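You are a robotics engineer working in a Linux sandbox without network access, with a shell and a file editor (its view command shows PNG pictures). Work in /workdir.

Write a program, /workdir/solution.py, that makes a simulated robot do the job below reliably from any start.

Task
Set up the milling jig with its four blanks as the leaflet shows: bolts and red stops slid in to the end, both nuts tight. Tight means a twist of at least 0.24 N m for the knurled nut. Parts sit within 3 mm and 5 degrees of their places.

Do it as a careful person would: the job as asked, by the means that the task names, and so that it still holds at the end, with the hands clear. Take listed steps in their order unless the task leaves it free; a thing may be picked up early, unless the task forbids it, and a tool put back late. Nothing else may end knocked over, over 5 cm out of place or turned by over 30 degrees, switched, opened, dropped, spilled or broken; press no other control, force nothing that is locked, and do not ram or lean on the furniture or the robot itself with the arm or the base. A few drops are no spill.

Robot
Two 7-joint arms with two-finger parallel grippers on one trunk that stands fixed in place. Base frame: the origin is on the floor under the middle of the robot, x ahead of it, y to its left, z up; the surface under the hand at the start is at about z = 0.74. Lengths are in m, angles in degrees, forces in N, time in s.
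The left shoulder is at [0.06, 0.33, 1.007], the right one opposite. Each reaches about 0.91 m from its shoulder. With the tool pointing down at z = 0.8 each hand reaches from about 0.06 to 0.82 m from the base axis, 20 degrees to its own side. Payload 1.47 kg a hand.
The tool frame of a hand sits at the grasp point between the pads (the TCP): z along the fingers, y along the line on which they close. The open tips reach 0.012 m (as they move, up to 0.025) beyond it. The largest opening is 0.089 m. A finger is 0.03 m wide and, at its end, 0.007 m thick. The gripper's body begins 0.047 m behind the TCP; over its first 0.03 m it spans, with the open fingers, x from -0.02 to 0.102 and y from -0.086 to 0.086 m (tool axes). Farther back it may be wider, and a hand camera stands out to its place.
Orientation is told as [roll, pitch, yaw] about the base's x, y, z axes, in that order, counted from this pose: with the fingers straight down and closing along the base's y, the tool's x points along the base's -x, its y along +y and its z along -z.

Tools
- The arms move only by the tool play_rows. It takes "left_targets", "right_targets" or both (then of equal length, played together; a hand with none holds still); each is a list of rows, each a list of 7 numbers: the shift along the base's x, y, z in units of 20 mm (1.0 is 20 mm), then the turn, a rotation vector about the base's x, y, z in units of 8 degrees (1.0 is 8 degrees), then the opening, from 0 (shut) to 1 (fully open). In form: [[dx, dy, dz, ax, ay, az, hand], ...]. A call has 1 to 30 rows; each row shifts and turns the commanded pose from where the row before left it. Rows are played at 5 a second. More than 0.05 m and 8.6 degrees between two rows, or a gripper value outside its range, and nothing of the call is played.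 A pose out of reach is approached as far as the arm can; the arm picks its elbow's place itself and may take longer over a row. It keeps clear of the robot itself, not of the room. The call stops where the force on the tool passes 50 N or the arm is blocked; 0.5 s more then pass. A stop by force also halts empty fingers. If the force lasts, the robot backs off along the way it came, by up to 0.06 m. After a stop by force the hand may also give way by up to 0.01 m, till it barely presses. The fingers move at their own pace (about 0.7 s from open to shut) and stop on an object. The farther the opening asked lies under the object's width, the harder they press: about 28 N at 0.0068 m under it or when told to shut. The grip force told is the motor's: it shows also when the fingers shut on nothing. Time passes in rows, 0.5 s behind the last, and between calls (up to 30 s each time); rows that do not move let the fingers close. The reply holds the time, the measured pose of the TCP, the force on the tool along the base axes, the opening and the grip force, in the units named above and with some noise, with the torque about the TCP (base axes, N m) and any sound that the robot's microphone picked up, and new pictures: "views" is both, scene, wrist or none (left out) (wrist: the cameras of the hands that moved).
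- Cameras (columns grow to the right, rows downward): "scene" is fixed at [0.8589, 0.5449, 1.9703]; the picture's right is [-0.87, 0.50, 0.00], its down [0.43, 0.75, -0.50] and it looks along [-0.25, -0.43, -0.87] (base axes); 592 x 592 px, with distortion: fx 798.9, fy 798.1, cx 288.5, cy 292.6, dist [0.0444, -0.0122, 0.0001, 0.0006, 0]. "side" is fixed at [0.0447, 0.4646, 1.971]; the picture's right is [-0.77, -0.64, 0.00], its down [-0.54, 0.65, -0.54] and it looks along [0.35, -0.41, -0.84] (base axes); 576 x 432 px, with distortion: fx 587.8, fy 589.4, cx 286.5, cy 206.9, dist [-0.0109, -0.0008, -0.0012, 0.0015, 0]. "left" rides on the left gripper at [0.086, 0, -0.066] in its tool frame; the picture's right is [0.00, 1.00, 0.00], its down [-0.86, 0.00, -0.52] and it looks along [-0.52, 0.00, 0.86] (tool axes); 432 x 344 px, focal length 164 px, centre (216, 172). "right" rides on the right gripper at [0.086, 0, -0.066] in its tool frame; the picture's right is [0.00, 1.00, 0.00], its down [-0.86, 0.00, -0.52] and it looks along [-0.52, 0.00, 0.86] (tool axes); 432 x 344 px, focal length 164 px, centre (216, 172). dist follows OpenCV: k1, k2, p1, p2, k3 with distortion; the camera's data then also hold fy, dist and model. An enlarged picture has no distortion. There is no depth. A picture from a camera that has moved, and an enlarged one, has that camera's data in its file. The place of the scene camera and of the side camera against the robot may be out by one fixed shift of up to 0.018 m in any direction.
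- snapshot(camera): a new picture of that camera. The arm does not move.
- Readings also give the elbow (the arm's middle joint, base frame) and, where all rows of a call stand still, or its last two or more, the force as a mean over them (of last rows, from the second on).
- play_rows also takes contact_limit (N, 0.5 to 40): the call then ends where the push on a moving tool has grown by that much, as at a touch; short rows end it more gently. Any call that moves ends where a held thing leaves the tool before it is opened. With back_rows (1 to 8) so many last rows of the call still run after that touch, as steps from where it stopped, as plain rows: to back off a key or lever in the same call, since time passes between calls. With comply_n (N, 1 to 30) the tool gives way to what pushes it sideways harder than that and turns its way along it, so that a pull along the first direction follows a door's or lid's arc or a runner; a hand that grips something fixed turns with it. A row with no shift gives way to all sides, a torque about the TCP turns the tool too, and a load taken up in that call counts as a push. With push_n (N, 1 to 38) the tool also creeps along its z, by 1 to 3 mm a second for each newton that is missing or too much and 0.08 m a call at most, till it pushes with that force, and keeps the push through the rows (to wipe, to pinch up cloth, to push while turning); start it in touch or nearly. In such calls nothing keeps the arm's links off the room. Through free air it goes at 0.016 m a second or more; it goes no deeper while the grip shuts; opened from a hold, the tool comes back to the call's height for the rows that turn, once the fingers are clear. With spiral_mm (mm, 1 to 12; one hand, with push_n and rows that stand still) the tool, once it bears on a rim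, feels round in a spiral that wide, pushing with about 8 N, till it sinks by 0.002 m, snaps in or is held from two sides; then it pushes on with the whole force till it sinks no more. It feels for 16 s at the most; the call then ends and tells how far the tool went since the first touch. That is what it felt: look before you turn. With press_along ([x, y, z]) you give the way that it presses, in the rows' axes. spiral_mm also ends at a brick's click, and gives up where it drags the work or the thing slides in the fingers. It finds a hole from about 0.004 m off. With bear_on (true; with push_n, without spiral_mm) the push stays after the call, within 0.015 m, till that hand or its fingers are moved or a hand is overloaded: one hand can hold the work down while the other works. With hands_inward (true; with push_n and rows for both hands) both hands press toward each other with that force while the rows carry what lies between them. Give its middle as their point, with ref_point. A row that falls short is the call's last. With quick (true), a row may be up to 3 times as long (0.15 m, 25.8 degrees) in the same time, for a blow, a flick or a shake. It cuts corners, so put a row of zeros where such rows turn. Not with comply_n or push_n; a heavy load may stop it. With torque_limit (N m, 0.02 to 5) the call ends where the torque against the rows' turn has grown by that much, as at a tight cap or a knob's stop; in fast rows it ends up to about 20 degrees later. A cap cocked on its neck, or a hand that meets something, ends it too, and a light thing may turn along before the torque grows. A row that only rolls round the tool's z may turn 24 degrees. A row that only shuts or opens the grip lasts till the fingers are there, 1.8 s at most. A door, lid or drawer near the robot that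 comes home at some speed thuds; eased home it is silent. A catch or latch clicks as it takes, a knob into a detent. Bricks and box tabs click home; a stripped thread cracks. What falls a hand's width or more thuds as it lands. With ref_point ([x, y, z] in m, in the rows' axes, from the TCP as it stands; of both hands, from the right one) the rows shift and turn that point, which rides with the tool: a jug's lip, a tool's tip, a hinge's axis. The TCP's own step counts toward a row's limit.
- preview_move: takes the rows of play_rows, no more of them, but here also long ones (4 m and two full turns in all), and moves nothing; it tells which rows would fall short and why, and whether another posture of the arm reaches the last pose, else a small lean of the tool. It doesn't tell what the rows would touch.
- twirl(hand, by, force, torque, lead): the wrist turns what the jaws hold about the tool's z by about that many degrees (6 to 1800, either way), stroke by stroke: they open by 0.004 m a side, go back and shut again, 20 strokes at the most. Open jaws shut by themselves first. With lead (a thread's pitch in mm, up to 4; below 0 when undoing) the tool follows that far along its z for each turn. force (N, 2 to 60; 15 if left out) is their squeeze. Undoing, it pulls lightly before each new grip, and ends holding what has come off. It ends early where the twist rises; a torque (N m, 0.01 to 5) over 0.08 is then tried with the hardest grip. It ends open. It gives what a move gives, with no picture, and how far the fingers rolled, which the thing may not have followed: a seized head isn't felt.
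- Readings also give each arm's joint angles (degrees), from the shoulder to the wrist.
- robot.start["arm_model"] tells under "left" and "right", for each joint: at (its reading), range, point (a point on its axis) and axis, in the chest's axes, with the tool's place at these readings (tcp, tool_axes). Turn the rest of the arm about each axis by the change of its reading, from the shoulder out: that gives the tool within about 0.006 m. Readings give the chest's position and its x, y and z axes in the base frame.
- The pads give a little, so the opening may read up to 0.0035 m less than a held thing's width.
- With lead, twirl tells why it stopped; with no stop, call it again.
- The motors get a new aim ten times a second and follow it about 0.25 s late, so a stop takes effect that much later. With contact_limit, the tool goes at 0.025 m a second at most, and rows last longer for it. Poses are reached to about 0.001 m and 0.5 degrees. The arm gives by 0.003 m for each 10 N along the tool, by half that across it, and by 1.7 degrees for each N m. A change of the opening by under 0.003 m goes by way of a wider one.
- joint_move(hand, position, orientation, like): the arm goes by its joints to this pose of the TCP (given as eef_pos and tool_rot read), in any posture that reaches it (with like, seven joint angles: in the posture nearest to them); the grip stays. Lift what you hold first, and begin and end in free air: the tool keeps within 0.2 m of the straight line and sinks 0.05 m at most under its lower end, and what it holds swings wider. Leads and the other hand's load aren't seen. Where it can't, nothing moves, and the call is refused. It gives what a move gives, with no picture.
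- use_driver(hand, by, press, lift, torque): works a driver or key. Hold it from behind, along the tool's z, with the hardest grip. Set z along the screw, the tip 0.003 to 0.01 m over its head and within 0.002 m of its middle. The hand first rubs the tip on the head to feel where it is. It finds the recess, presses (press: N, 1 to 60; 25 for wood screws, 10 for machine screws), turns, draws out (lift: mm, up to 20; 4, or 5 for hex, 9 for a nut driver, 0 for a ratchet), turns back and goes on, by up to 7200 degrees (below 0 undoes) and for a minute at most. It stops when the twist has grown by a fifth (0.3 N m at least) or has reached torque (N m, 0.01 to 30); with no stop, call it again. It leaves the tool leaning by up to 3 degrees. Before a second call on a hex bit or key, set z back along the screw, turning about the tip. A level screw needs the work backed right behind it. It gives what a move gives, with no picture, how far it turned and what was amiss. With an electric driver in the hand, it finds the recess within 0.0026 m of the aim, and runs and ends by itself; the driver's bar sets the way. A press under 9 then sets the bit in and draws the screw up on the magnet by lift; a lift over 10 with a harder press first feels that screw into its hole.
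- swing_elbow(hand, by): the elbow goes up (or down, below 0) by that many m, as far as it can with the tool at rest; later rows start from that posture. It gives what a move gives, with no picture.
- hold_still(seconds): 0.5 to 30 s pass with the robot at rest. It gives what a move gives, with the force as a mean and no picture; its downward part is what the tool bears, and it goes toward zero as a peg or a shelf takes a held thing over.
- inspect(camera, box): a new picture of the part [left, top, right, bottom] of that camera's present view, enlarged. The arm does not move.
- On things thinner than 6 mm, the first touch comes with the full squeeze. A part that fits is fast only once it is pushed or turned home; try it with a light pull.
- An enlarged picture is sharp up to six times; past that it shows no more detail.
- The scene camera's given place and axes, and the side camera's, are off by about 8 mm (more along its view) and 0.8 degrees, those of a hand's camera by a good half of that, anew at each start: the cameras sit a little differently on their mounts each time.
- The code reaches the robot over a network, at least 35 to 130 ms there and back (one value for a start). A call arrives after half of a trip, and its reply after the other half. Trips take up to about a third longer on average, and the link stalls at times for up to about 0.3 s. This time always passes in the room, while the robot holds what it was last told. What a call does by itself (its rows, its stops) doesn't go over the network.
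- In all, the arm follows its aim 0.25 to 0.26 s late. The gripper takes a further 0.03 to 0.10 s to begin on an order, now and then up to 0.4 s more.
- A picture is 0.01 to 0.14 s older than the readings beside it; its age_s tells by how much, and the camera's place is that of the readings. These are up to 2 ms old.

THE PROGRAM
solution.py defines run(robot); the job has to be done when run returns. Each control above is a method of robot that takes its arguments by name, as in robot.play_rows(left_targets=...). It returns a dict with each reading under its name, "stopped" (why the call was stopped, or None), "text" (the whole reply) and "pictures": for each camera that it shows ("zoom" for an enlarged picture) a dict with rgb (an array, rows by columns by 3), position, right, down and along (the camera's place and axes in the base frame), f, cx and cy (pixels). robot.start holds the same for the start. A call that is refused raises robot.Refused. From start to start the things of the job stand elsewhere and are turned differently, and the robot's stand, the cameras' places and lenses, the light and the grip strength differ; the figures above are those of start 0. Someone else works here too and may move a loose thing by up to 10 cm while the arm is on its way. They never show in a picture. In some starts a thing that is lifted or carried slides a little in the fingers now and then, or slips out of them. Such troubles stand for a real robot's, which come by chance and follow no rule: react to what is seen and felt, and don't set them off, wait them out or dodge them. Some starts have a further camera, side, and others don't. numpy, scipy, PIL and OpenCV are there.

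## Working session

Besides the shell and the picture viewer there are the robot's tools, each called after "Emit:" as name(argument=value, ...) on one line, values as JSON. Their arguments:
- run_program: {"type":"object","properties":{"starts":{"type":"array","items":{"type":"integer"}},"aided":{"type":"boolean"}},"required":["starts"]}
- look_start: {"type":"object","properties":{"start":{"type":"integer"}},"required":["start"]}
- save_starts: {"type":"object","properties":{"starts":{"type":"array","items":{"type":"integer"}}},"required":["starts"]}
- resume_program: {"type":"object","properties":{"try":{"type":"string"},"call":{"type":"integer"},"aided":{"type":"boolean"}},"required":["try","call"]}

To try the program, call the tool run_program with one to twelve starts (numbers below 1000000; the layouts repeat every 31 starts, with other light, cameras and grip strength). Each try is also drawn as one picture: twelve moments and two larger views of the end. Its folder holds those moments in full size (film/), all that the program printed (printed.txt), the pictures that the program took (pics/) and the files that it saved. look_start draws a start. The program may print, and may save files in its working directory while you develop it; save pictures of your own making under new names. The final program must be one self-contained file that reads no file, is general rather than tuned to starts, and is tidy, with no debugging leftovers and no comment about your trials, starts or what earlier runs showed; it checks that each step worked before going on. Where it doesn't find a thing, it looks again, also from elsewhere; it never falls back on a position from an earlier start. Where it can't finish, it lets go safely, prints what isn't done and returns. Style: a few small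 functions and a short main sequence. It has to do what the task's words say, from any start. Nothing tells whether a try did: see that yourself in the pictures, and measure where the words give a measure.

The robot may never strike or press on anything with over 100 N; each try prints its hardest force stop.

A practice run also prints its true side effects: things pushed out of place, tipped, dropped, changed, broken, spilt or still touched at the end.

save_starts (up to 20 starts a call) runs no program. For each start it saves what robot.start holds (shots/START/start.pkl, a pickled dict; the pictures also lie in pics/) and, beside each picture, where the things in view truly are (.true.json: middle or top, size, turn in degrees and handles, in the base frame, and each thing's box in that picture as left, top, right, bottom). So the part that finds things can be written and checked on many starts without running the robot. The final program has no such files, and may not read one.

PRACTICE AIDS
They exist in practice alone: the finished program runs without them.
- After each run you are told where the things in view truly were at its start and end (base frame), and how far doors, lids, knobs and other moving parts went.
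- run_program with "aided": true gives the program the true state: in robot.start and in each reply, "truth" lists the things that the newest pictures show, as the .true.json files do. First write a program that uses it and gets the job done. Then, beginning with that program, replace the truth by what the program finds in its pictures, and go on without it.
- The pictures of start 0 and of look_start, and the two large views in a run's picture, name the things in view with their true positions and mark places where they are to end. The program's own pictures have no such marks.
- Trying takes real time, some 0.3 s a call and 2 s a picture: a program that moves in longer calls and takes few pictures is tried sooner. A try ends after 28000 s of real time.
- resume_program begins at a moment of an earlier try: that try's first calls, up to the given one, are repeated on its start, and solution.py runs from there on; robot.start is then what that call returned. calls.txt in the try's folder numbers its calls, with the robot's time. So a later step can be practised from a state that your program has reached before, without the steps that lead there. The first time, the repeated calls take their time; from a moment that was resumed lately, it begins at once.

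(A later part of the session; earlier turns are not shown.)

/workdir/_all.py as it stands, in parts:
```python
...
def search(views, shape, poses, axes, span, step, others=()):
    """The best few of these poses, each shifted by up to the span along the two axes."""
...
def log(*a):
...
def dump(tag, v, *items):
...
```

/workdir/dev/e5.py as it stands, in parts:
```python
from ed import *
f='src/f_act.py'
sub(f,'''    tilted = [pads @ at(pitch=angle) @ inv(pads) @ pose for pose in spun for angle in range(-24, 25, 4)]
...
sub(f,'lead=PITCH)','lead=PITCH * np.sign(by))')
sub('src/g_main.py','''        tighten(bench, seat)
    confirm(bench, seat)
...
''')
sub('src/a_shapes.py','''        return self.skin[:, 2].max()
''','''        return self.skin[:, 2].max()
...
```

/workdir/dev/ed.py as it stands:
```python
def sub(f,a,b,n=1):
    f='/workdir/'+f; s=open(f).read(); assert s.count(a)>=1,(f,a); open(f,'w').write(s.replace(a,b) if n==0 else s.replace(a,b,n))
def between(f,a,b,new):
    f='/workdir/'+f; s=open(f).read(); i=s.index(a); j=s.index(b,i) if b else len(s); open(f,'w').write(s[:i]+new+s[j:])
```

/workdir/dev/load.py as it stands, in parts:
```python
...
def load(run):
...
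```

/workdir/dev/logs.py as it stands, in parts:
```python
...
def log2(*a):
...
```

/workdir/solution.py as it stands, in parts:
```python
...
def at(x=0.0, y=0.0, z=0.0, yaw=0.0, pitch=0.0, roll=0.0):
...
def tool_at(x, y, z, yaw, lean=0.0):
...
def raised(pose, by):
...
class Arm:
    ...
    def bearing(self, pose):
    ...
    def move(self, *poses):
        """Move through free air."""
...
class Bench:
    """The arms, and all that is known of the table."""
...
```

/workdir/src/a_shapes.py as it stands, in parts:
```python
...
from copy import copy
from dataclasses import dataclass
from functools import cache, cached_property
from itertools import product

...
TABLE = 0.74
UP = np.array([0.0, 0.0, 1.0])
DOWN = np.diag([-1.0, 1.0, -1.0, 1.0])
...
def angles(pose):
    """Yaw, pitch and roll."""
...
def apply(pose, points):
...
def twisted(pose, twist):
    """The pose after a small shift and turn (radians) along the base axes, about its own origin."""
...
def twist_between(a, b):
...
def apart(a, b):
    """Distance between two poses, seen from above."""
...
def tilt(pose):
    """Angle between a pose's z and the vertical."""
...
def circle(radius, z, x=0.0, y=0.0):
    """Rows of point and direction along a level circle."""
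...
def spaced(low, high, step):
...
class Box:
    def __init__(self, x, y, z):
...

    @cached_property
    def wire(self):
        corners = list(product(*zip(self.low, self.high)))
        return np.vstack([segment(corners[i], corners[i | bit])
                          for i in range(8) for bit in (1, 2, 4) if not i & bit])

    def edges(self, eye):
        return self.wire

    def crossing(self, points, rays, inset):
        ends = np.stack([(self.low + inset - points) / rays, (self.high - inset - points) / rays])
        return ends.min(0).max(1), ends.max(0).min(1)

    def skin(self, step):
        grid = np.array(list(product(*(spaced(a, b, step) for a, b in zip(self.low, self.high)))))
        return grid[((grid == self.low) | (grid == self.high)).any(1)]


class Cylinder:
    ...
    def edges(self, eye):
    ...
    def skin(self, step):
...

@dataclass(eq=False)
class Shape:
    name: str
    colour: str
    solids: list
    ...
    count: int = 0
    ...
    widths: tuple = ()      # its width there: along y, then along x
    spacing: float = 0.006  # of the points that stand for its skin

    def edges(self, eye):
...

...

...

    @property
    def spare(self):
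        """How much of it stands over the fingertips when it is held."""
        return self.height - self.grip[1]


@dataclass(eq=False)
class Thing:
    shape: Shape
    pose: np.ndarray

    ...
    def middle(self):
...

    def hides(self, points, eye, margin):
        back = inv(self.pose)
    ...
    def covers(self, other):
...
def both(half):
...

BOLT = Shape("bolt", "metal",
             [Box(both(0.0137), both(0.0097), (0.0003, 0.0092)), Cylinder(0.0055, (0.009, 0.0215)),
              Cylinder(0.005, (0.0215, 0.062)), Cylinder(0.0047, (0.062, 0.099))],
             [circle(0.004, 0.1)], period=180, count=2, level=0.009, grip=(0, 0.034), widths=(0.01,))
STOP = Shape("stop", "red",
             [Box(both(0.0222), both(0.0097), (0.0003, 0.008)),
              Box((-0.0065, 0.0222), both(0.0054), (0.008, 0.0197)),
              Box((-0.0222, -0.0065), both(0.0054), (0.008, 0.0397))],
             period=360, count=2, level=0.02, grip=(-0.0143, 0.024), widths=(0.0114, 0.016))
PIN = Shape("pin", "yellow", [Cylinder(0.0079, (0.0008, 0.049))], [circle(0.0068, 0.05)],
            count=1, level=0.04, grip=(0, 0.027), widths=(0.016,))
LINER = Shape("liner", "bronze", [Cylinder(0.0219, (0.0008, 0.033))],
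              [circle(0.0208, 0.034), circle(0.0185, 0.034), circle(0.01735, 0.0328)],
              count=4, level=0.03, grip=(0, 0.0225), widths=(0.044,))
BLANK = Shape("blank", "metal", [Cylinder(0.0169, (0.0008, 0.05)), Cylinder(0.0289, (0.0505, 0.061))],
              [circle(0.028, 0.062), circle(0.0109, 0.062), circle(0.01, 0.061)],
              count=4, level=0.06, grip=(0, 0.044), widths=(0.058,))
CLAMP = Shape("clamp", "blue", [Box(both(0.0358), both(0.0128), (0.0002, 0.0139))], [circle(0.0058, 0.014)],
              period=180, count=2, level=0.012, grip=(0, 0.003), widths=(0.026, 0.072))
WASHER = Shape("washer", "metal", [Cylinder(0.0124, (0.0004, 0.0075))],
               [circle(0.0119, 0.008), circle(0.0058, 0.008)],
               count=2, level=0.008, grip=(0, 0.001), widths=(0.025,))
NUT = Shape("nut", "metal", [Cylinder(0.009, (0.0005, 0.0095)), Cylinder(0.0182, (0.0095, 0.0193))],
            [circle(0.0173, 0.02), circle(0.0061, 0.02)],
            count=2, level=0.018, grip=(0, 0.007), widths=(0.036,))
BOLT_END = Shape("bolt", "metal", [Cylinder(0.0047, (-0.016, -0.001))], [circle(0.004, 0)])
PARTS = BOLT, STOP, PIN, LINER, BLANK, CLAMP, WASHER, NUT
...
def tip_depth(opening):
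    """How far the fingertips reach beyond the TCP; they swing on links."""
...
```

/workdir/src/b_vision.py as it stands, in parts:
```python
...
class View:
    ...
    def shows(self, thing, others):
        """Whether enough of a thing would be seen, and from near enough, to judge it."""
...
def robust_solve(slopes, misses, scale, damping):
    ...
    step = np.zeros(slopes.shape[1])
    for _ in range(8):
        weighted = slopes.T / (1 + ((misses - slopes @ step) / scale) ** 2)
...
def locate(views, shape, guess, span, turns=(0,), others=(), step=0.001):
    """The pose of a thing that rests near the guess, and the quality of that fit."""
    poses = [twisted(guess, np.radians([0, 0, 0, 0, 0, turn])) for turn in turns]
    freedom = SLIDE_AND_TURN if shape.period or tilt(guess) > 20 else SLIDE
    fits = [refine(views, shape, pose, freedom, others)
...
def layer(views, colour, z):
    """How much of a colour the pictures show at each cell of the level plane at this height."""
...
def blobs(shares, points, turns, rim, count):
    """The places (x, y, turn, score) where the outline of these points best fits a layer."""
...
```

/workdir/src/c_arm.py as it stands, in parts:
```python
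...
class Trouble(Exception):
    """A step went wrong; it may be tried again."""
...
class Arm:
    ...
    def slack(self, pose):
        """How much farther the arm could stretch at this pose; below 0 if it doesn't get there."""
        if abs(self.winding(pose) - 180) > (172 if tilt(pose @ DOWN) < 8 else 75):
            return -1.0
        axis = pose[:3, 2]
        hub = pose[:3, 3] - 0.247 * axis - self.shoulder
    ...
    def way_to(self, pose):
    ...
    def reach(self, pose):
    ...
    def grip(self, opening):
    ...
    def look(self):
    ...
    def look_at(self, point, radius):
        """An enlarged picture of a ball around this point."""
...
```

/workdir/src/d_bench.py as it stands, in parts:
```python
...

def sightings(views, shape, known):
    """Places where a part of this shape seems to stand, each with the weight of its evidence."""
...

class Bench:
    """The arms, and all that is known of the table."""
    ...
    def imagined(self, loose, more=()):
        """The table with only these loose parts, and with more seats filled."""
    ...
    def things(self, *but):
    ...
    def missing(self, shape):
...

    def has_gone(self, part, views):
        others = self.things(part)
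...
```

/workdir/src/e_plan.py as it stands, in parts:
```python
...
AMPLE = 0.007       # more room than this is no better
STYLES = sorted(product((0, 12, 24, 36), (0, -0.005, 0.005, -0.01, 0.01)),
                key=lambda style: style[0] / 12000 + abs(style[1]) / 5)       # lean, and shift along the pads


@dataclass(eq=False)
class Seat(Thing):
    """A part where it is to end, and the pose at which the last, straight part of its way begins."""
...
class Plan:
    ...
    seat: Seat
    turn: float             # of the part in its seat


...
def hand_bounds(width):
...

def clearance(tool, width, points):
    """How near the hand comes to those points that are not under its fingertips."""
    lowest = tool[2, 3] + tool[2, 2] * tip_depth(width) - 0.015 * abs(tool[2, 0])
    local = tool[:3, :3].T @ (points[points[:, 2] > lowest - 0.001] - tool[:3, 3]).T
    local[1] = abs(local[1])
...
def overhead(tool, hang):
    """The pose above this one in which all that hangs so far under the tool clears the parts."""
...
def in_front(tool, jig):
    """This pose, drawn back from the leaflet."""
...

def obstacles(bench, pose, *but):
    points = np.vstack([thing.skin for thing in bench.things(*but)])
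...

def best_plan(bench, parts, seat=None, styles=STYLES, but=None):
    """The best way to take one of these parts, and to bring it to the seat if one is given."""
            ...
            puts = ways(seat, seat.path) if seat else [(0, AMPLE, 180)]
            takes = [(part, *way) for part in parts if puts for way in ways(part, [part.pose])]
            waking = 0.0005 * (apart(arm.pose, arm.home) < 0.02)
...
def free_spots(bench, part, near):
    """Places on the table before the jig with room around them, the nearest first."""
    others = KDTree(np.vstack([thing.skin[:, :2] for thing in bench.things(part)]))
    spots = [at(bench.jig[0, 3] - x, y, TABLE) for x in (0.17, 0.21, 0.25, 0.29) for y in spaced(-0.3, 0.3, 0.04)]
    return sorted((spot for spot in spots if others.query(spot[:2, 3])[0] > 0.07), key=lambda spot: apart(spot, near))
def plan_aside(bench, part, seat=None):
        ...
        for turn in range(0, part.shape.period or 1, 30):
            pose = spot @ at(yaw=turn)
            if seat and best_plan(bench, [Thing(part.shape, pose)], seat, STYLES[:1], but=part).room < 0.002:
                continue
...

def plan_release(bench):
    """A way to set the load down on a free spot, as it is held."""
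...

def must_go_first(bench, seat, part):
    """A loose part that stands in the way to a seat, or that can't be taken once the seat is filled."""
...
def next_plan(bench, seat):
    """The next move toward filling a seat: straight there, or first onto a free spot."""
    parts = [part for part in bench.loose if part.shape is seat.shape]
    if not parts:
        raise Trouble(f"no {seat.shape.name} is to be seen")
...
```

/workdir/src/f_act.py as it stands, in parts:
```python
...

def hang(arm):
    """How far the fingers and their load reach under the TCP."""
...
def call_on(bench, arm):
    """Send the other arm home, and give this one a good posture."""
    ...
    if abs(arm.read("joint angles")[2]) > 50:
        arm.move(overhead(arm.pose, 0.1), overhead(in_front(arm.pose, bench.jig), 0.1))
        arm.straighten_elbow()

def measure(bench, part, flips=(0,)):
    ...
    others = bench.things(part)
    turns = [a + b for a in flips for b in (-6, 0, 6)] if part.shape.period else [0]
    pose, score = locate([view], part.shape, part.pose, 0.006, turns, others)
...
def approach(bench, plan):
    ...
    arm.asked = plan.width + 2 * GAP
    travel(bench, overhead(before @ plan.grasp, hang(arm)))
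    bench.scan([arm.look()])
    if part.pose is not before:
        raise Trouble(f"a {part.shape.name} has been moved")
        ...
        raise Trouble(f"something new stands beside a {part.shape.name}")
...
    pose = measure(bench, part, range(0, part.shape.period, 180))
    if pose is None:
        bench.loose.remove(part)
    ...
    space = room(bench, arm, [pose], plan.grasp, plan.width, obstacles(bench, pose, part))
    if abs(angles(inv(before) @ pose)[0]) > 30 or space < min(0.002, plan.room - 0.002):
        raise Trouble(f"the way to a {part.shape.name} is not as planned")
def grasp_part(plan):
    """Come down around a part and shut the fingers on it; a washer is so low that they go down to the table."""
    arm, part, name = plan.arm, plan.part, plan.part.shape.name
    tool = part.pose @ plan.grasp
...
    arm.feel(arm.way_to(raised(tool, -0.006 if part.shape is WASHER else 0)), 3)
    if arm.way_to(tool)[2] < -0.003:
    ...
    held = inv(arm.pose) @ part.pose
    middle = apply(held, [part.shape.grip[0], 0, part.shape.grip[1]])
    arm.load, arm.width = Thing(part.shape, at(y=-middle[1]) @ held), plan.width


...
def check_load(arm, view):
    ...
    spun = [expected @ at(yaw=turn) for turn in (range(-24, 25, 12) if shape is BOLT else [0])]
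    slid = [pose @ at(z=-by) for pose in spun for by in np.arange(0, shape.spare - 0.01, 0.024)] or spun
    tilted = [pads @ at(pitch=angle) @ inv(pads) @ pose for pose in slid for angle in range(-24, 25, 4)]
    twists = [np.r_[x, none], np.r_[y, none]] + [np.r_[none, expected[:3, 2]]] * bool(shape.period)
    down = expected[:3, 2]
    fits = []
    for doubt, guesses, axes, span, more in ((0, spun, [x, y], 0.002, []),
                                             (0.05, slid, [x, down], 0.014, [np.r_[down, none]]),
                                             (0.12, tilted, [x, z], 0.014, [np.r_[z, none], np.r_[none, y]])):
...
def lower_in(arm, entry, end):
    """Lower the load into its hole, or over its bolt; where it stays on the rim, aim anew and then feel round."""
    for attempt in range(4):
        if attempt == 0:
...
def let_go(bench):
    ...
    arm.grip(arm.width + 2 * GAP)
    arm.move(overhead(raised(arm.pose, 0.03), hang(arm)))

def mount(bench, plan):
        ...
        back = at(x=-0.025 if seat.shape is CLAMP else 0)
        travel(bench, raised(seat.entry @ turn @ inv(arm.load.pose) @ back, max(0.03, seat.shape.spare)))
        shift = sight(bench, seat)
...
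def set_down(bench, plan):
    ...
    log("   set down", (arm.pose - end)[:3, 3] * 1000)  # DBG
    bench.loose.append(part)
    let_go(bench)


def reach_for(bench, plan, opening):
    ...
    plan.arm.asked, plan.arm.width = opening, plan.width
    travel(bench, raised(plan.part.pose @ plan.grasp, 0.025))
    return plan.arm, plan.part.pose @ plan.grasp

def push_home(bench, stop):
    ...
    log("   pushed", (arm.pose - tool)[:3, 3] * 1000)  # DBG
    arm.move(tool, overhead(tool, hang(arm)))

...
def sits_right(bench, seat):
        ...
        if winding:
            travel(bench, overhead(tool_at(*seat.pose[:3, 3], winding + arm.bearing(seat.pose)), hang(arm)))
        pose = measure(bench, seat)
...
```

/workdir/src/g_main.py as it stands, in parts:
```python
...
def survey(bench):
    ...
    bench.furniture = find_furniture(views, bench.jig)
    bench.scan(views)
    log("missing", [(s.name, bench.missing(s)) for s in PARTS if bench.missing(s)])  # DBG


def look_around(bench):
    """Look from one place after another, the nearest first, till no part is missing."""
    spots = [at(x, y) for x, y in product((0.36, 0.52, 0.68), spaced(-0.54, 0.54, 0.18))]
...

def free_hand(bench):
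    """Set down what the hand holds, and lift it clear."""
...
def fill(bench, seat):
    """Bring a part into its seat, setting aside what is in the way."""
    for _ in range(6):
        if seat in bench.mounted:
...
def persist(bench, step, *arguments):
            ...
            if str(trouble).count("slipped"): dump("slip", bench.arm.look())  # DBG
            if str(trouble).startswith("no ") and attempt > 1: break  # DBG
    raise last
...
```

View /workdir/pics/m.png

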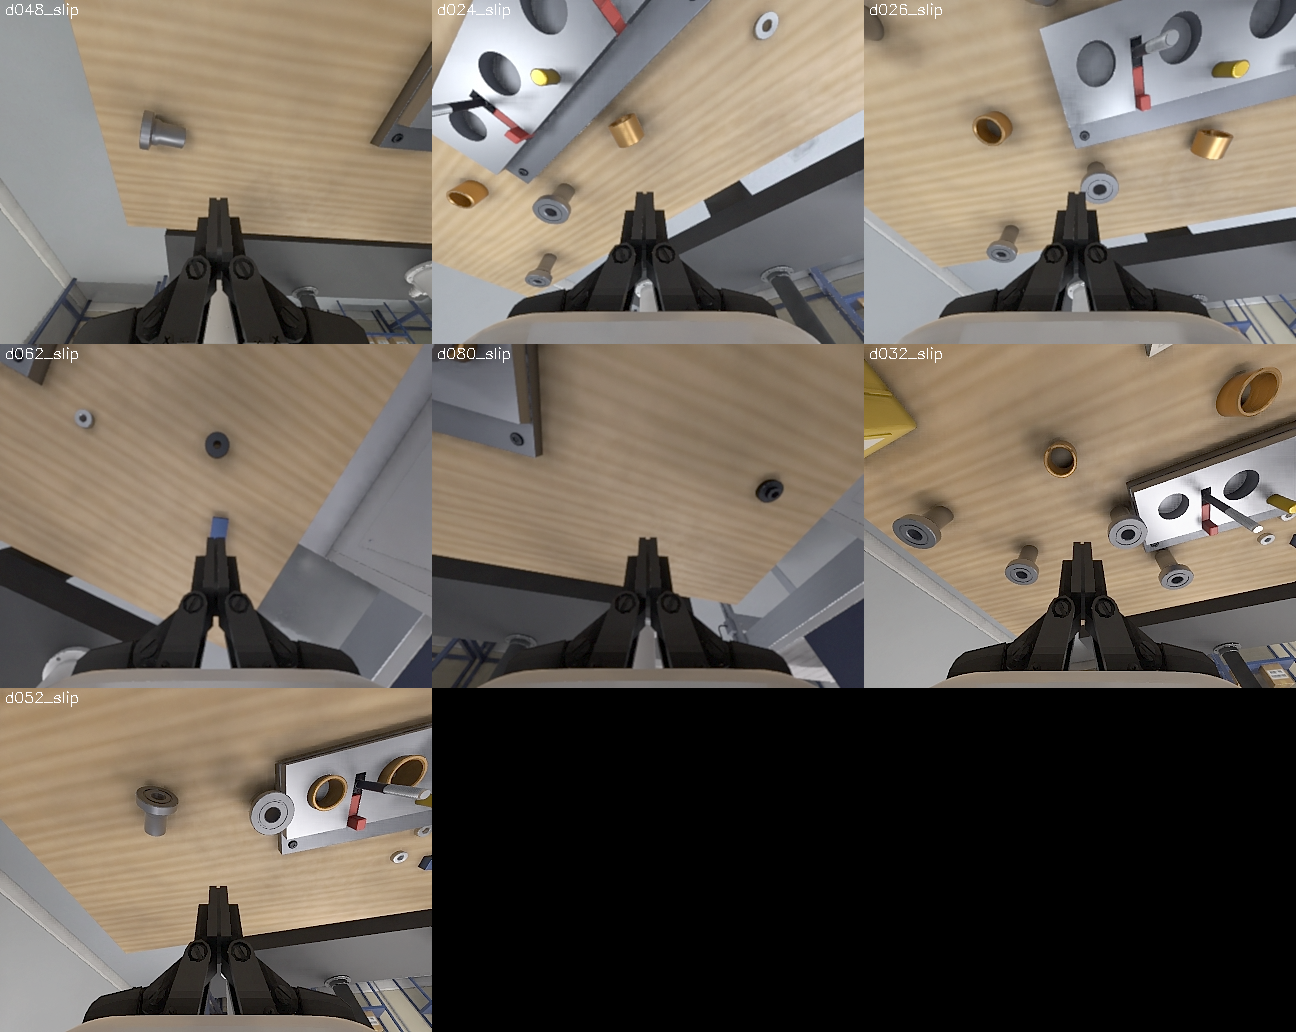

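```bash
cd /workdir && python -c "
import pickle
s=pickle.load(open('shots/5/start.pkl','rb'))
m=s['arm_model']
for k in m:
    print(k, m[k] if not isinstance(m[k],dict) else '')
for k,v in m['right'].items():
    if isinstance(v,list) and isinstance(v[0],dict):
        for j in v: print(j)
    else: print(k,v)
print([j['range'] for j in m['left']['joints']])
print(s['text'][-1500:])
"; grep -n "inspect\|snapshot" runs/020_start5/calls.txt | awk '$2>470 && $2<500'; ls runs/020_start5/state*|tail -5
```

```text
left 
right 
at [69.68, -36.12, -56.14, 126.83, -30.14, 77.2, -153.31]
range [[-175.0, 175.0], [-116.0, 118.0], [-175.0, 175.0], [-3.0, 181.0], [-175.0, 175.0], [-95.0, 178.0], [-175.0, 175.0]]
point [[0.06, -0.33, 0.0], [0.06, -0.33, 0.0], [0.0, -0.492, 0.2367], [0.0491, -0.4849, 0.2539], [0.3782, -0.3629, 0.2435], [0.3782, -0.3629, 0.2435], [0.4461, -0.3287, 0.1465]]
axis [[0.0, 0.0, 1.0], [-0.9378, 0.3473, 0.0], [-0.2047, -0.5527, 0.8078], [-0.2895, 0.8226, 0.4894], [0.8711, 0.4383, -0.2213], [-0.4495, 0.8933, -0.0002], [0.0002, -0.0001, -1.0]]
slides [False, False, False, False, False, False, False]
tcp [0.4462, -0.3287, -0.0033]
tool_axes [[-1.0, -0.0004, -0.0002], [-0.0004, 1.0, -0.0001], [0.0002, -0.0001, -1.0]]
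241:241 470.8 s inspect
244:244 478.1 s snapshot
246:246 479.4 s inspect
251:251 487.7 s snapshot
254:254 489.8 s snapshot
256:256 493.2 s snapshot
258:258 496.4 s snapshot
runs/020_start5/state_00470.7.pkl
runs/020_start5/state_00547.3.pkl
runs/020_start5/state_00581.1.pkl
runs/020_start5/state_00682.5.pkl
runs/020_start5/state_00739.1.pklTraceback (most recent call last):
  File "<string>", line 11, in <module>
    print([j['range'] for j in m['left']['joints']])
                               ~~~~~~~~~^^^^^^^^^^
KeyError: 'joints'
```

```bash
cd /workdir && cat src/[a-h]_*.py dev/logs.py > solution.py && cat >> solution.py <<'EOF'

def run(robot):
    import time
    bench = Bench(robot); left, right = bench.arms
    left.move(left.home); right.move(tool_at(0.42,-0.2,0.93,190))
    arm=right; first=0
    def long_rows(poses):
        rows=np.array(arm.rows(*poses)); k=int(np.ceil(len(rows)/30))
        return rows
    for x,y in ((0.3,-0.3),(0.4,-0.15),(0.42,0.1),(0.6,-0.35),(0.75,-0.3)):
      for lean in (-25,65):
        out=[]
        for w in range(15,360,30):
            T=tool_at(x,y,0.775,w+arm.bearing(at(x,y)),lean)
            rows=arm.rows(raised(T,0.15),T)
            t=time.time()
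            r=robot.preview_move(right_targets=rows[:30])
            txt=r['text']
            if first<3 and (first==0 or 'short' in txt): print(len(rows),time.time()-t,{k:v for k,v in r.items()}); first+=1
            log2(x,y,lean,w,len(rows),{k:v for k,v in r.items() if k!='text'},txt)
EOF
```

```text
(no output)
```

Emit:
run_program(starts=[5])

```text
start 5: the program ran to its end; ended at 16 s after 122 calls; force stops 0; side effects: none; picture: runs/021_start5/film.png
truly, at the start (base frame, m): bronze liner middle [0.625, 0.369, 0.757], turned -148.0 degrees; flanged blank middle [0.615, 0.024, 0.771], turned -169.0 degrees; bronze liner middle [0.31, 0.248, 0.757], turned -167.0 degrees; flanged blank middle [0.424, 0.398, 0.771], turned 10.0 degrees; bronze liner middle [0.309, 0.033, 0.757], turned -44.0 degrees; flanged blank middle [0.402, -0.021, 0.771], turned 36.0 degrees; bronze liner middle [0.607, 0.176, 0.757], turned -85.0 degrees; flanged blank middle [0.748, 0.191, 0.771], turned 67.0 degrees; slot bolt middle [0.652, -0.219, 0.79], turned -122.0 degrees; slot stop middle [0.435, -0.334, 0.76], turned -92.0 degrees; bridge clamp middle [0.626, -0.452, 0.747], turned 86.0 degrees; thick washer middle [0.408, -0.403, 0.744], turned -89.0 degrees; slot bolt middle [0.682, -0.405, 0.79], turned -84.0 degrees; slot stop middle [0.612, -0.375, 0.76], turned -86.0 degrees; bridge clamp middle [0.358, -0.275, 0.747], turned 124.0 degrees; thick washer middle [0.349, -0.534, 0.744], turned -179.0 degrees
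truly, at the end (base frame, m): bronze liner middle [0.625, 0.369, 0.757], turned -148.0 degrees; flanged blank middle [0.615, 0.024, 0.771], turned -169.0 degrees; bronze liner middle [0.31, 0.248, 0.757], turned -167.0 degrees; flanged blank middle [0.424, 0.398, 0.771], turned 10.0 degrees; bronze liner middle [0.309, 0.033, 0.757], turned -44.0 degrees; flanged blank middle [0.402, -0.021, 0.771], turned 36.0 degrees; bronze liner middle [0.607, 0.176, 0.757], turned -85.0 degrees; flanged blank middle [0.748, 0.191, 0.771], turned 67.0 degrees; slot bolt middle [0.652, -0.219, 0.79], turned -122.0 degrees; slot stop middle [0.435, -0.334, 0.76], turned -92.0 degrees; bridge clamp middle [0.626, -0.452, 0.747], turned 86.0 degrees; thick washer middle [0.408, -0.403, 0.744], turned -89.0 degrees; slot bolt middle [0.682, -0.405, 0.79], turned -84.0 degrees; slot stop middle [0.612, -0.375, 0.76], turned -86.0 degrees; bridge clamp middle [0.358, -0.275, 0.747], turned 124.0 degrees; thick washer middle [0.349, -0.534, 0.744], turned -179.0 degrees
27 1.9411277770996094 {'stopped': None, 'text': "right hand would fall short: row 23, 24, 25, 26, 27 (row 23: the arm would meet the robot's body; short by 0.005 m and 0.0 degrees; another posture of the arm reaches the last pose)", 'right hand would fall short': "row 23, 24, 25, 26, 27 (row 23: the arm would meet the robot's body; short by 0.005 m and 0.0 degrees; another posture of the arm reaches the last pose)", 'pictures': {}}
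27 0.8385944366455078 {'stopped': None, 'text': 'right hand would fall short: row 24, 25, 26, 27 (row 24: joint 2, 4 at its end (1 is at the shoulder); short by 0.01 m and 0.0 degrees; another posture of the arm reaches the last pose)', 'right hand would fall short': 'row 24, 25, 26, 27 (row 24: joint 2, 4 at its end (1 is at the shoulder); short by 0.01 m and 0.0 degrees; another posture of the arm reaches the last pose)', 'pictures': {}}
15 0.5609703063964844 {'stopped': None, 'text': 'right hand would fall short: row 6, 7, 8, 9, 10, 11, 12, 13, 14, 15 (row 6: joint 4 at its end (1 is at the shoulder); short by 0.006 m and 2.0 degrees; no clear posture reaches the last pose from here; it does with the tool turned by [-6.0, 1.0, -14.0] degrees about the base axes)', 'right hand would fall short': 'row 6, 7, 8, 9, 10, 11, 12, 13, 14, 15 (row 6: joint 4 at its end (1 is at the shoulder); short by 0.006 m and 2.0 degrees; no clear posture reaches the last pose from here; it does with the tool turned by [-6.0, 1.0, -14.0] degrees about the base axes)', 'pictures': {}}
```

```bash
cd /workdir && grep -v "  \. \|scatter" runs/021_start5/log.txt | python3 -c "
import sys,re
last=None
for l in sys.stdin:
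    w=l[16:].split()
    if len(w)<5: continue
    key=tuple(w[:3])
    if key!=last: print(); print(key,end=': '); last=key
    m=re.search(r'\(row (\d+): ([^;(]*).*?short by (\S+) m and (\S+)',l)
    print(w[3]+('=ok' if not m else '[%s/%s %s %s,%s]'%(m[1],w[4],m[2].replace('the arm would meet ','').replace('at its end','').replace('joint ','j').strip(),m[3],m[4])),end=' ')
"; echo; grep -v "  \. \|scatter" runs/021_start5/log.txt | grep -v "(row" | head -2 | cut -c1-400
```

```text
('0.3', '-0.3', '-25'): 15[23/27 the robot's body 0.005,0.0] 45=ok 75=ok 105=ok 135=ok 165=ok 195=ok 225=ok 255=ok 285=ok 315=ok 345[24/27 j2, 4 0.01,0.0] 
('0.3', '-0.3', '65'): 15=ok 45=ok 75=ok 105=ok 135=ok 165[6/15 j4 0.006,2.0] 195[6/15 j4 0.006,2.0] 225[8/16 j2, 4 0.011,6.0] 255=ok 285=ok 315=ok 345=ok 
('0.4', '-0.15', '-25'): 15=ok 45=ok 75=ok 105=ok 135=ok 165=ok 195=ok 225=ok 255=ok 285=ok 315=ok 345=ok 
('0.4', '-0.15', '65'): 15=ok 45=ok 75=ok 105=ok 135=ok 165=ok 195=ok 225=ok 255=ok 285=ok 315=ok 345=ok 
('0.42', '0.1', '-25'): 15=ok 45=ok 75=ok 105=ok 135=ok 165=ok 195=ok 225=ok 255=ok 285=ok 315=ok 345=ok 
('0.42', '0.1', '65'): 15[16/24 the arm is stretched 0.012,5.0] 45[15/21 the arm is stretched 0.014,5.0] 75=ok 105=ok 135=ok 165=ok 195=ok 225=ok 255=ok 285=ok 315[23/29 the arm is stretched 0.012,7.0] 345[24/33 the arm is stretched 0.006,5.0] 
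('0.6', '-0.35', '-25'): 15=ok 45=ok 75=ok 105=ok 135=ok 165=ok 195=ok 225=ok 255=ok 285=ok 315=ok 345=ok 
('0.6', '-0.35', '65'): 15[22/30 the arm is stretched 0.009,7.0] 45[20/26 the arm is stretched 0.004,2.0] 75=ok 105=ok 135=ok 165=ok 195=ok 225=ok 255=ok 285=ok 315[18/24 the arm is stretched 0.004,2.0] 345[19/27 the arm is stretched 0.006,4.0] 
('0.75', '-0.3', '-25'): 15=ok 45=ok 75=ok 105[11/17 the arm is stretched 0.017,4.0] 135[7/14 the arm is stretched 0.008,1.0] 165[7/14 the arm is stretched 0.021,2.0] 195[7/14 the arm is stretched 0.022,2.0] 225[7/14 the arm is stretched 0.01,1.0] 255[9/15 the arm is stretched 0.014,3.0] 285=ok 315=ok 345=ok 
('0.75', '-0.3', '65'): 15[18/29 the arm is stretched 0.015,8.0] 45[17/26 the arm is stretched 0.013,6.0] 75[16/22 the arm is stretched 0.021,8.0] 105=ok 135=ok 165=ok 195=ok 225=ok 255=ok 285[15/21 the arm is stretched 0.022,8.0] 315[15/24 the arm is stretched 0.005,2.0] 345[16/27 the arm is stretched 0.008,4.0] 
    9   12    1 0.3 -0.3 -25 45 24 {'stopped': None, 'every row is in reach': '', 'pictures': {}} every row is in reach
    9   12    1 0.3 -0.3 -25 75 20 {'stopped': None, 'every row is in reach': '', 'pictures': {}} every row is in reach
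```

```bash
cd /workdir && cp -r src dev/src_020 && cd dev && cat > e6.py <<'EOF'
from ed import *
a='src/a_shapes.py'
sub(a,'''    spacing: float = 0.006''','''    tilts: tuple = ()       # pitch and roll of each way in which it can lie
    spacing: float = 0.006''')
between(a,'''    @cached_property
    def height''','''

@dataclass(eq=False)
class Thing''','''    @cached_property
    def height(self):
        return max((solid.skin(1)[:, 2].max() for solid in self.solids), default=0)

    def resting(self, pose):
        """The shape turned like this pose, on the table, with its middle over the origin."""
        turned = at(*-pose[:3, 3]) @ pose
        x, y, _ = apply(turned, UP * self.height / 2)
        return at(-x, -y, TABLE + max(0, -apply(turned, self.skin)[:, 2].min())) @ turned

    @cached_property
    def rests(self):
        """It upright, and then in each way in which it can lie."""
        return [Thing(self, self.resting(at(pitch=pitch, roll=roll))) for pitch, roll in ((0, 0), *self.tilts)]
''')
sub(a,'''    def hides(self, points, eye, margin):''','''    @property
    def toppled(self):
        return tilt(self.pose) > 20

    def turns(self, step):
        """The turns about the vertical that make it look different."""
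        lying = 20 < tilt(self.pose) < 170
        return range(0, 360 if lying else self.shape.period or 1, step)

    def hides(self, points, eye, margin):''')
between(a,'BOLT = Shape','BOLT_END =','''BOLT = Shape("bolt", "metal",
             [Box(both(0.0137), both(0.0097), (0.0003, 0.0092)), Cylinder(0.0055, (0.009, 0.0215)),
              Cylinder(0.005, (0.0215, 0.062)), Cylinder(0.0047, (0.062, 0.099))], [circle(0.004, 0.1)],
             period=180, count=2, level=0.009, grip=(0, 0.034), widths=(0.01,), tilts=((95.7, 0), (0, 93.2)))
STOP = Shape("stop", "red",
             [Box(both(0.0222), both(0.0097), (0.0003, 0.008)),
              Box((-0.0065, 0.0222), both(0.0054), (0.008, 0.0197)),
              Box((-0.0222, -0.0065), both(0.0054), (0.008, 0.0397))],
             period=360, count=2, level=0.02, grip=(-0.0143, 0.024), widths=(0.0114, 0.016),
             tilts=((0, 97.7), (0, -97.7), (90, 0), (-90, 0), (145.2, 0)))
PIN = Shape("pin", "yellow", [Cylinder(0.0079, (0.0008, 0.049))], [circle(0.0068, 0.05)],
            count=1, level=0.04, grip=(0, 0.027), widths=(0.016,), tilts=((90, 0),))
LINER = Shape("liner", "bronze", [Cylinder(0.0219, (0.0008, 0.033))],
              [circle(0.0208, 0.034), circle(0.0185, 0.034), circle(0.01735, 0.0328)],
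              count=4, level=0.03, grip=(0, 0.0225), widths=(0.044,), tilts=((90, 0),))
BLANK = Shape("blank", "metal", [Cylinder(0.0169, (0.0008, 0.05)), Cylinder(0.0289, (0.0505, 0.061))],
              [circle(0.028, 0.062), circle(0.0109, 0.062), circle(0.01, 0.061)],
              count=4, level=0.06, grip=(0, 0.044), widths=(0.058,), tilts=((76.4, 0), (180, 0)))
CLAMP = Shape("clamp", "blue", [Box(both(0.0358), both(0.0128), (0.0002, 0.0139))], [circle(0.0058, 0.014)],
              period=180, count=2, level=0.012, grip=(0, 0.003), widths=(0.026, 0.072), tilts=((0, 90),))
WASHER = Shape("washer", "metal", [Cylinder(0.0124, (0.0004, 0.0075))], [circle(0.0119, 0.008), circle(0.0058, 0.008)],
               count=2, level=0.008, grip=(0, 0.001), widths=(0.025,), tilts=((90, 0),))
NUT = Shape("nut", "metal", [Cylinder(0.009, (0.0005, 0.0095)), Cylinder(0.0182, (0.0095, 0.0193))],
            [circle(0.0173, 0.02), circle(0.0061, 0.02), circle(0.0055, 0)],
            count=2, level=0.018, grip=(0, 0.007), widths=(0.036,), tilts=((44.4, 0), (90, 0), (180, 0)))
''')
b='src/b_vision.py'
sub(b,'''    poses = [twisted(guess, np.radians([0, 0, 0, 0, 0, turn])) for turn in turns]
''','''    middle = Thing(shape, guess).middle
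    poses = [at(*middle, turn) @ at(*-middle) @ guess for turn in turns]
''')
c='src/c_arm.py'
sub(c,'''        if abs(self.winding(pose) - 180) > (172 if tilt(pose @ DOWN) < 8 else 75):
            return -1.0
''','''        wound, lean = abs(self.winding(pose) - 180), tilt(pose @ DOWN)
        if wound > (172 if lean < 8 else 135) or (lean > 45 and wound < 70):     # there the wrist would hang low
            return -1.0
''')
d='src/d_bench.py'
between(d,'def sightings','class Bench','''def sightings(views, rest, known):
    """Places where a part seems to rest in this way, each with the weight of its evidence."""
    shape = rest.shape
    shares = layer(views, shape.colour, rest.middle[2] if rest.toppled else TABLE + shape.level)
    for x, y, turn, _ in blobs(shares, rest.skin, rest.turns(15)[:12], 3, shape.count + 6):
        thing = Thing(shape, at(x, y, 0, turn) @ rest.pose)
        if any(other.covers(thing) for other in known):
            continue
        near = sorted((view for view in views if view.shows(thing, known)),
                      key=lambda view: apart(view.pose, thing.pose))[:3]
        if near:
            turns = [a + b for a in rest.turns(180) for b in rest.turns(14)[:3] - np.mean(rest.turns(14)[:3])]
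            thing.pose, score = locate(near, shape, thing.pose, 0.008, turns, known, step=0.002)
            log2("   seen", shape.name, thing.middle[:2], round(tilt(thing.pose)), angles(thing.pose)[0], score)  # DBG
            if score > 0.3:
                yield (score - 0.25) * len(shape.edges(UP)), thing


def recognise(arm, thing, known):
    """Look closely at a part just sighted and find how it rests, with the quality of that fit."""
    view, fits = arm.look_at(thing.middle, max(0.055, 0.8 * thing.shape.height)), []
    ray = view.pose[:3, 3] - thing.middle
    for rest in thing.shape.rests:
        x, y, _ = thing.middle + ray * (rest.middle - thing.middle)[2] / ray[2]
        fits.append(locate([view], thing.shape, at(x, y) @ rest.pose, 0.014, rest.turns(12), known, step=0.002))
    pose, score = max(fits, key=lambda fit: fit[1])
    log("   recognise", thing.shape.name, Thing(thing.shape, pose).middle, round(tilt(pose)), angles(pose)[0], [fit[1] for fit in fits])  # DBG
    dump("recognise_" + thing.shape.name, view, (thing.shape, pose, known))  # DBG
    return score, Thing(thing.shape, pose)


''')
between(d,'    def has_gone',None,'''    def has_gone(self, part, view):
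        others = self.things(part)
        return (view.shows(part, others)
                and locate([view], part.shape, part.pose, 0.004, others=others, step=0.002)[1] < 0.3)

    def note(self, seen, gone=()):
        """Take sightings into the list of loose parts, the best first: as parts gone elsewhere, or as new ones."""
        gone = list(gone)
        for _, thing in sorted(seen, key=lambda sighting: -sighting[0]):
            if any(other.covers(thing) or thing.covers(other) for other in self.things(*gone)):
                continue
            was = [part for part in gone if part.shape is thing.shape]
            if was:
                part = min(was, key=lambda part: apart(part.pose, thing.pose))
                log("   moved", part.shape.name, part.pose[:2, 3], thing.pose[:2, 3], round(tilt(thing.pose)))  # DBG
                part.pose = thing.pose
                gone.remove(part)
            elif self.missing(thing.shape):
                log("   found", thing.shape.name, thing.pose[:2, 3], round(tilt(thing.pose)))  # DBG
                self.loose.append(thing)

    def scan(self):
        """Look from where the arm is for parts that are missing, or no longer where they were."""
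        view = self.arm.look()
        gone = [part for part in self.loose if self.has_gone(part, view)]
        log2("   gone", [(part.shape.name, part.pose[:2, 3]) for part in gone])  # DBG
        known, seen = self.things(*gone), []
        for shape in PARTS:
            wanted = self.missing(shape) + sum(part.shape is shape for part in gone)
            hints = [hint for rest in shape.rests if wanted for hint in sightings([view], rest, known)]
            tried = []
            for _, thing in sorted(hints, key=lambda hint: -hint[0]):
                if len(tried) <= wanted and all(norm(thing.middle - other.middle) > 0.03 for _, other in tried):
                    tried.append(recognise(self.arm, thing, known))
            seen += [sighting for sighting in tried if sighting[0] > 0.45]
        self.note(seen, gone)
''')
g='src/g_main.py'
sub(g,'''    bench.scan(views)
    log("missing"''','''    bench.note([sighting for shape in PARTS for sighting in sightings(views, shape.rests[0], bench.things())])
    log("missing"''')
between(g,'def look_around','def free_hand','''def look_around(bench, winding):
    """Look from one place after another, the nearest first, till no part is missing."""
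    spots = [at(x, y) for x, y in product((0.36, 0.52, 0.68), spaced(-0.54, 0.54, 0.18))]
    bench.scan()
    for spot in sorted(spots, key=lambda spot: apart(spot, bench.arm.pose)):
        if not any(bench.missing(shape) for shape in PARTS):
            return
        arm = bench.arm if bench.arm.side * spot[1, 3] > -0.1 else bench.arms[bench.arm.side > 0]
        pose = tool_at(*spot[:2, 3], 0.96, arm.bearing(spot) + winding)
        if arm.slack(pose) > 0.01 and spot[0, 3] < bench.jig[0, 3] + 0.1:
            call_on(bench, arm)
            travel(bench, pose)
            bench.scan()
    log("missing", [(s.name, bench.missing(s)) for s in PARTS if bench.missing(s)])  # DBG


''')
sub(g,'for attempt in range(4):','for attempt in range(10):')
sub(g,'look_around(bench)\n','look_around(bench, 120 if attempt % 2 else 240)\n')
sub(g,'    for _ in range(6):','    for _ in range(8):')
sub(g,'if str(trouble).startswith("no ") and attempt > 1: break  # DBG','if str(trouble).startswith("no ") and attempt > 3: break  # DBG')

e='src/e_plan.py'
sub(e,'''    turn: float             # of the part in its seat
''','''    turn: float = 0.0       # of the part in its seat

    @property
    def tool(self):
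        return self.part.pose @ self.grasp

    def hover(self, margin):
        """The tool with its fingertips so far over the part."""
        return raised(self.tool, self.part.skin[:, 2].max() - lowest(self.tool, self.width)[0] + margin)
''')
between(e,'def clearance','    local = tool','''def lowest(tool, width):
    """The height of the lowest corner of each of the hand's boxes, the fingertips first."""
    low, high = (bounds[..., 0].T * tool[2, :3] for bounds in hand_bounds(width))
    return tool[2, 3] + np.minimum(low, high) @ [1, 0, 1] - abs(high[:, 1])


def clearance(tool, width, points):
    """How near the hand comes to those points that are not under its fingertips."""
''')
sub(e,"points[points[:, 2] > lowest - 0.001]","points[points[:, 2] > lowest(tool, width)[0] - 0.001]")
between(e,'def obstacles','def best_plan','''def obstacles(bench, pose, *but, reach=0.06):
    points = np.vstack([thing.skin for thing in bench.things(*but)])
    return points[norm(points[:, :2] - pose[:2, 3], axis=1) < reach + 1.5 * (points[:, 2] - TABLE)]


def room(bench, arm, poses, grasp, width, points):
    """The least room of an arm that comes down to the first of a part's poses and goes through the rest."""
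    tools = [pose @ grasp for pose in poses]
    above = overhead(tools[0], (tools[0] - poses[0])[2, 3])
    tools.append(in_front(above, bench.jig))
    if any(arm.slack(tool) < 0.006 for tool in (above, tools[0], *tools[-2:])):
        return -1.0
    return min(AMPLE, *(clearance(tool, width, points) for tool in tools))


''')
sub(e,"for part in parts if puts for way","for part in parts if puts and not part.toppled for way")
sub(e,'at(bench.jig[0, 3] - x, y, TABLE) for x in','at(bench.jig[0, 3] - x, y) for x in')
sub(e,"            pose = spot @ at(yaw=turn)\n","            pose = spot @ at(z=TABLE, yaw=turn)\n")
between(e,'def plan_release','def must_go_first','''def placings(bench, plan, rest):
    """The plan's part, as it is held, set down in this way on each free spot at which the hand has room."""
    points = np.vstack([thing.skin for thing in bench.things(plan.part)])
    if lowest(rest @ plan.grasp, plan.width).min() > TABLE - 0.002:
        for spot, turn in product(free_spots(bench, plan.part, plan.part.pose), sorted(range(-180, 180, 30), key=abs)):
            pose = spot @ at(yaw=turn) @ rest
            if room(bench, plan.arm, [pose], plan.grasp, plan.width, points) > 0.004:
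                yield replace(plan, seat=Seat(plan.part.shape, pose, raised(pose, 0.006)))


def plan_release(bench):
    """A way to set the load down on a free spot: upright, or else as it hangs."""
    arm, shape = bench.arm, bench.arm.load.shape
    plan = Plan(0, 0, arm, Thing(shape, arm.pose @ arm.load.pose), inv(arm.load.pose), arm.width, None)
    for turned in (at(yaw=angles(plan.part.pose)[0]), plan.part.pose):
        for placing in placings(bench, plan, shape.resting(turned)):
            return placing
    raise Trouble(f"there is no free spot for the {shape.name}")


def axles(part):
    """Lines along which the fingers can close on a toppled part: point, direction, width, and the turn to give it."""
    shape, axis, lean = part.shape, part.pose[:3, 2], tilt(part.pose)
    ways = [at(yaw=turn)[:3, 0] for turn in range(0, 360, 45)] if lean > 170 else [np.cross(axis, UP)]
    for way, turn in product(ways, (lean if lean < 100 else 90, 0)):
        width = shape.widths[-1 if abs(way @ part.pose[:3, 0]) > 0.5 * norm(way) else 0]
        yield apply(part.pose, [shape.grip[0], 0, min(shape.grip[1] + 0.008, shape.height - 0.004)]), way / norm(way), width, turn
    if abs(lean - 90) < 20 and shape is not BOLT:
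        yield apply(part.pose, [shape.grip[0], 0, shape.height / 2]), axis, shape.height, 0


def lying_grasps(part):
    """Grasps of a toppled part that keep the hand off the table: cost, grasp, width, and how it then rests."""
    for point, way, width, turn in axles(part):
        rest = part.shape.resting(twisted(part.pose, np.r_[0, 0, 0, way * np.radians(turn)]))
        for (x, y, z), lean in product((way, -way), (-30, -21, -12, 0, 15, 30, 45, 60, 69)):
            base = at(*point, np.degrees(np.arctan2(-x, y)), roll=np.degrees(np.arcsin(z))) @ tool_at(0, 0, 0, 0, lean)
            for cost, shift, depth in BITES:
                tool = base @ at(shift, 0, depth - tip_depth(width))
                grasp = inv(part.pose) @ tool
                if (min(*lowest(tool, width), *lowest(rest @ grasp, width)) > TABLE + 0.0008
                        and clearance(tool, width + 0.002, part.skin) > 0):
                    steep = max(abs(lean), tilt(rest @ grasp @ DOWN))
                    yield cost + steep / 30000 + 0.006 * (turn == 0), grasp, width, rest
                    break


def plan_righting(bench, part, at_once=False):
    """A way to stand a toppled part up, or else to lay it where that can be done; None if there is none."""
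    points, plans = obstacles(bench, part.pose, part, reach=0.3), []
    for (cost, grasp, width, rest), arm in product(lying_grasps(part), bench.arms):
        space = room(bench, arm, [part.pose], grasp, width, points)
        if space > (0.003 if at_once else -0.002) and not (at_once and tilt(rest) > tilt(part.pose) - 1):
            winding = abs(arm.winding(part.pose @ grasp) - 180) / 100000
            plans.append((Plan(space - cost - winding, space, arm, part, grasp, width, None), rest))
    for plan, rest in sorted(plans, key=lambda pair: -pair[0].merit)[:10]:
        for placing in islice(placings(bench, plan, rest), 24):
            laid = Thing(part.shape, placing.seat.pose)
            if tilt(rest) < tilt(part.pose) - 1 or plan_righting(bench.imagined(bench.things(part)[len(bench.furniture) + 1:]), laid, True):
                return placing


''')
sub(e,'''       # lean, and shift along the pads
''','''       # lean, and shift along the pads
BITES = sorted((abs(shift) / 8 + (0.008 - depth) / 3, shift, depth)           # cost, that shift, and depth
               for shift, depth in product((0, -0.006, 0.006, -0.011, 0.011), (0.008, 0.005, 0.0025)))
''')
sub(e,'''    parts = [part for part in bench.loose if part.shape is seat.shape]
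''','''    for part in bench.loose:
        plan = part.toppled and plan_righting(bench, part)
        if plan:
            return plan
    parts = [part for part in bench.loose if part.shape is seat.shape]
''')
sub(a,'from dataclasses import dataclass','from dataclasses import dataclass, replace')
sub(a,'from itertools import product','from itertools import islice, product')

f='src/f_act.py'
between(f,'def hang','    stops = ','''def clear_over(arm, pose):
    """The pose above this one in which the fingers and their load clear the parts."""
    return overhead(pose, max(0.027, -(arm.load.skin @ pose[2, :3]).min() if arm.load else 0))


def travel(bench, goal):
    """Go up, over and down to a pose, passing in front of the leaflet."""
    arm = bench.arm
    up, over = clear_over(arm, arm.pose), clear_over(arm, goal)
''')
sub(f,'''        arm.move(overhead(arm.pose, 0.1), overhead(in_front(arm.pose, bench.jig), 0.1))
''','''        level = tool_at(*in_front(arm.pose, bench.jig)[:3, 3], angles(arm.pose @ DOWN)[0])
        arm.move(overhead(arm.pose, 0.1), overhead(level, 0.1))
''')
sub(f,"for b in (-6, 0, 6)] if part.shape.period else [0]","for b in (-6, 0, 6)] if len(part.turns(6)) > 1 else [0]")
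sub(f,'''    travel(bench, overhead(before @ plan.grasp, hang(arm)))
    bench.scan([arm.look()])
''','''    travel(bench, clear_over(arm, plan.tool))
    bench.scan()
''')
sub(f,'''    arm.move(raised(before @ plan.grasp, part.shape.spare + 0.02))
    pose = measure(bench, part, range(0, part.shape.period, 180))
''','''    arm.move(plan.hover(0.02))
    pose = measure(bench, part, part.turns(180))
''')
sub(f,"abs(angles(inv(before) @ pose)[0]) > 30 or","norm(twist_between(before, pose)[3:]) > 0.5 or")
sub(f,'''    arm, part, name = plan.arm, plan.part, plan.part.shape.name
    tool = part.pose @ plan.grasp
    arm.reach(raised(tool, part.shape.spare + 0.004))
''','''    arm, part, name, tool = plan.arm, plan.part, plan.part.shape.name, plan.tool
    arm.reach(plan.hover(0.004))
''')
sub(f,'''    middle = apply(held, [part.shape.grip[0], 0, part.shape.grip[1]])
    arm.load, arm.width = Thing(part.shape, at(y=-middle[1]) @ held), plan.width
''','''    arm.load, arm.width = Thing(part.shape, at(y=-(held @ plan.grasp)[1, 3]) @ held), plan.width
''')
sub(f,"np.arange(0, shape.spare - 0.01, 0.024)] or spun","((0, 0.024, 0.048) if shape is BOLT else [0])]")
sub(f,"    down = expected[:3, 2]\n","")
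sub(f,"(0.05, slid, [x, down], 0.014, [np.r_[down, none]])","(0.05, slid, [x, UP], 0.014, [np.r_[UP, none]])")
sub(f,"max(0.03, seat.shape.spare)","0.065 if seat.shape is BOLT else 0.03")
sub(f,"arm.move(overhead(raised(arm.pose, 0.03), hang(arm)))","arm.move(clear_over(arm, raised(arm.pose, 0.03)))")
sub(f,"arm.move(tool, overhead(tool, hang(arm)))","arm.move(tool, clear_over(arm, tool))")
sub(f,"overhead(tool_at(*seat.pose[:3, 3], winding + arm.bearing(seat.pose)), hang(arm))","clear_over(arm, tool_at(*seat.pose[:3, 3], winding + arm.bearing(seat.pose)))")
sub(f,'''    travel(bench, raised(plan.part.pose @ plan.grasp, 0.025))
    return plan.arm, plan.part.pose @ plan.grasp''','''    travel(bench, raised(plan.tool, 0.025))
    return plan.arm, plan.tool''')
sub(f,'''    bench.loose.append(part)
    let_go(bench)
''','''    if arm.way_to(end)[2] < -0.006:
        bench.furniture.append(part)
        raise Trouble(f"something lies where a {part.shape.name} was to be set down")
    bench.loose.append(part)
    let_go(bench)
''')
EOF
python e6.py && cd .. && ./build.sh && grep -n "hang(\|spare" src/*.py
```

```text
 1646  9862 78085 solution.py
```

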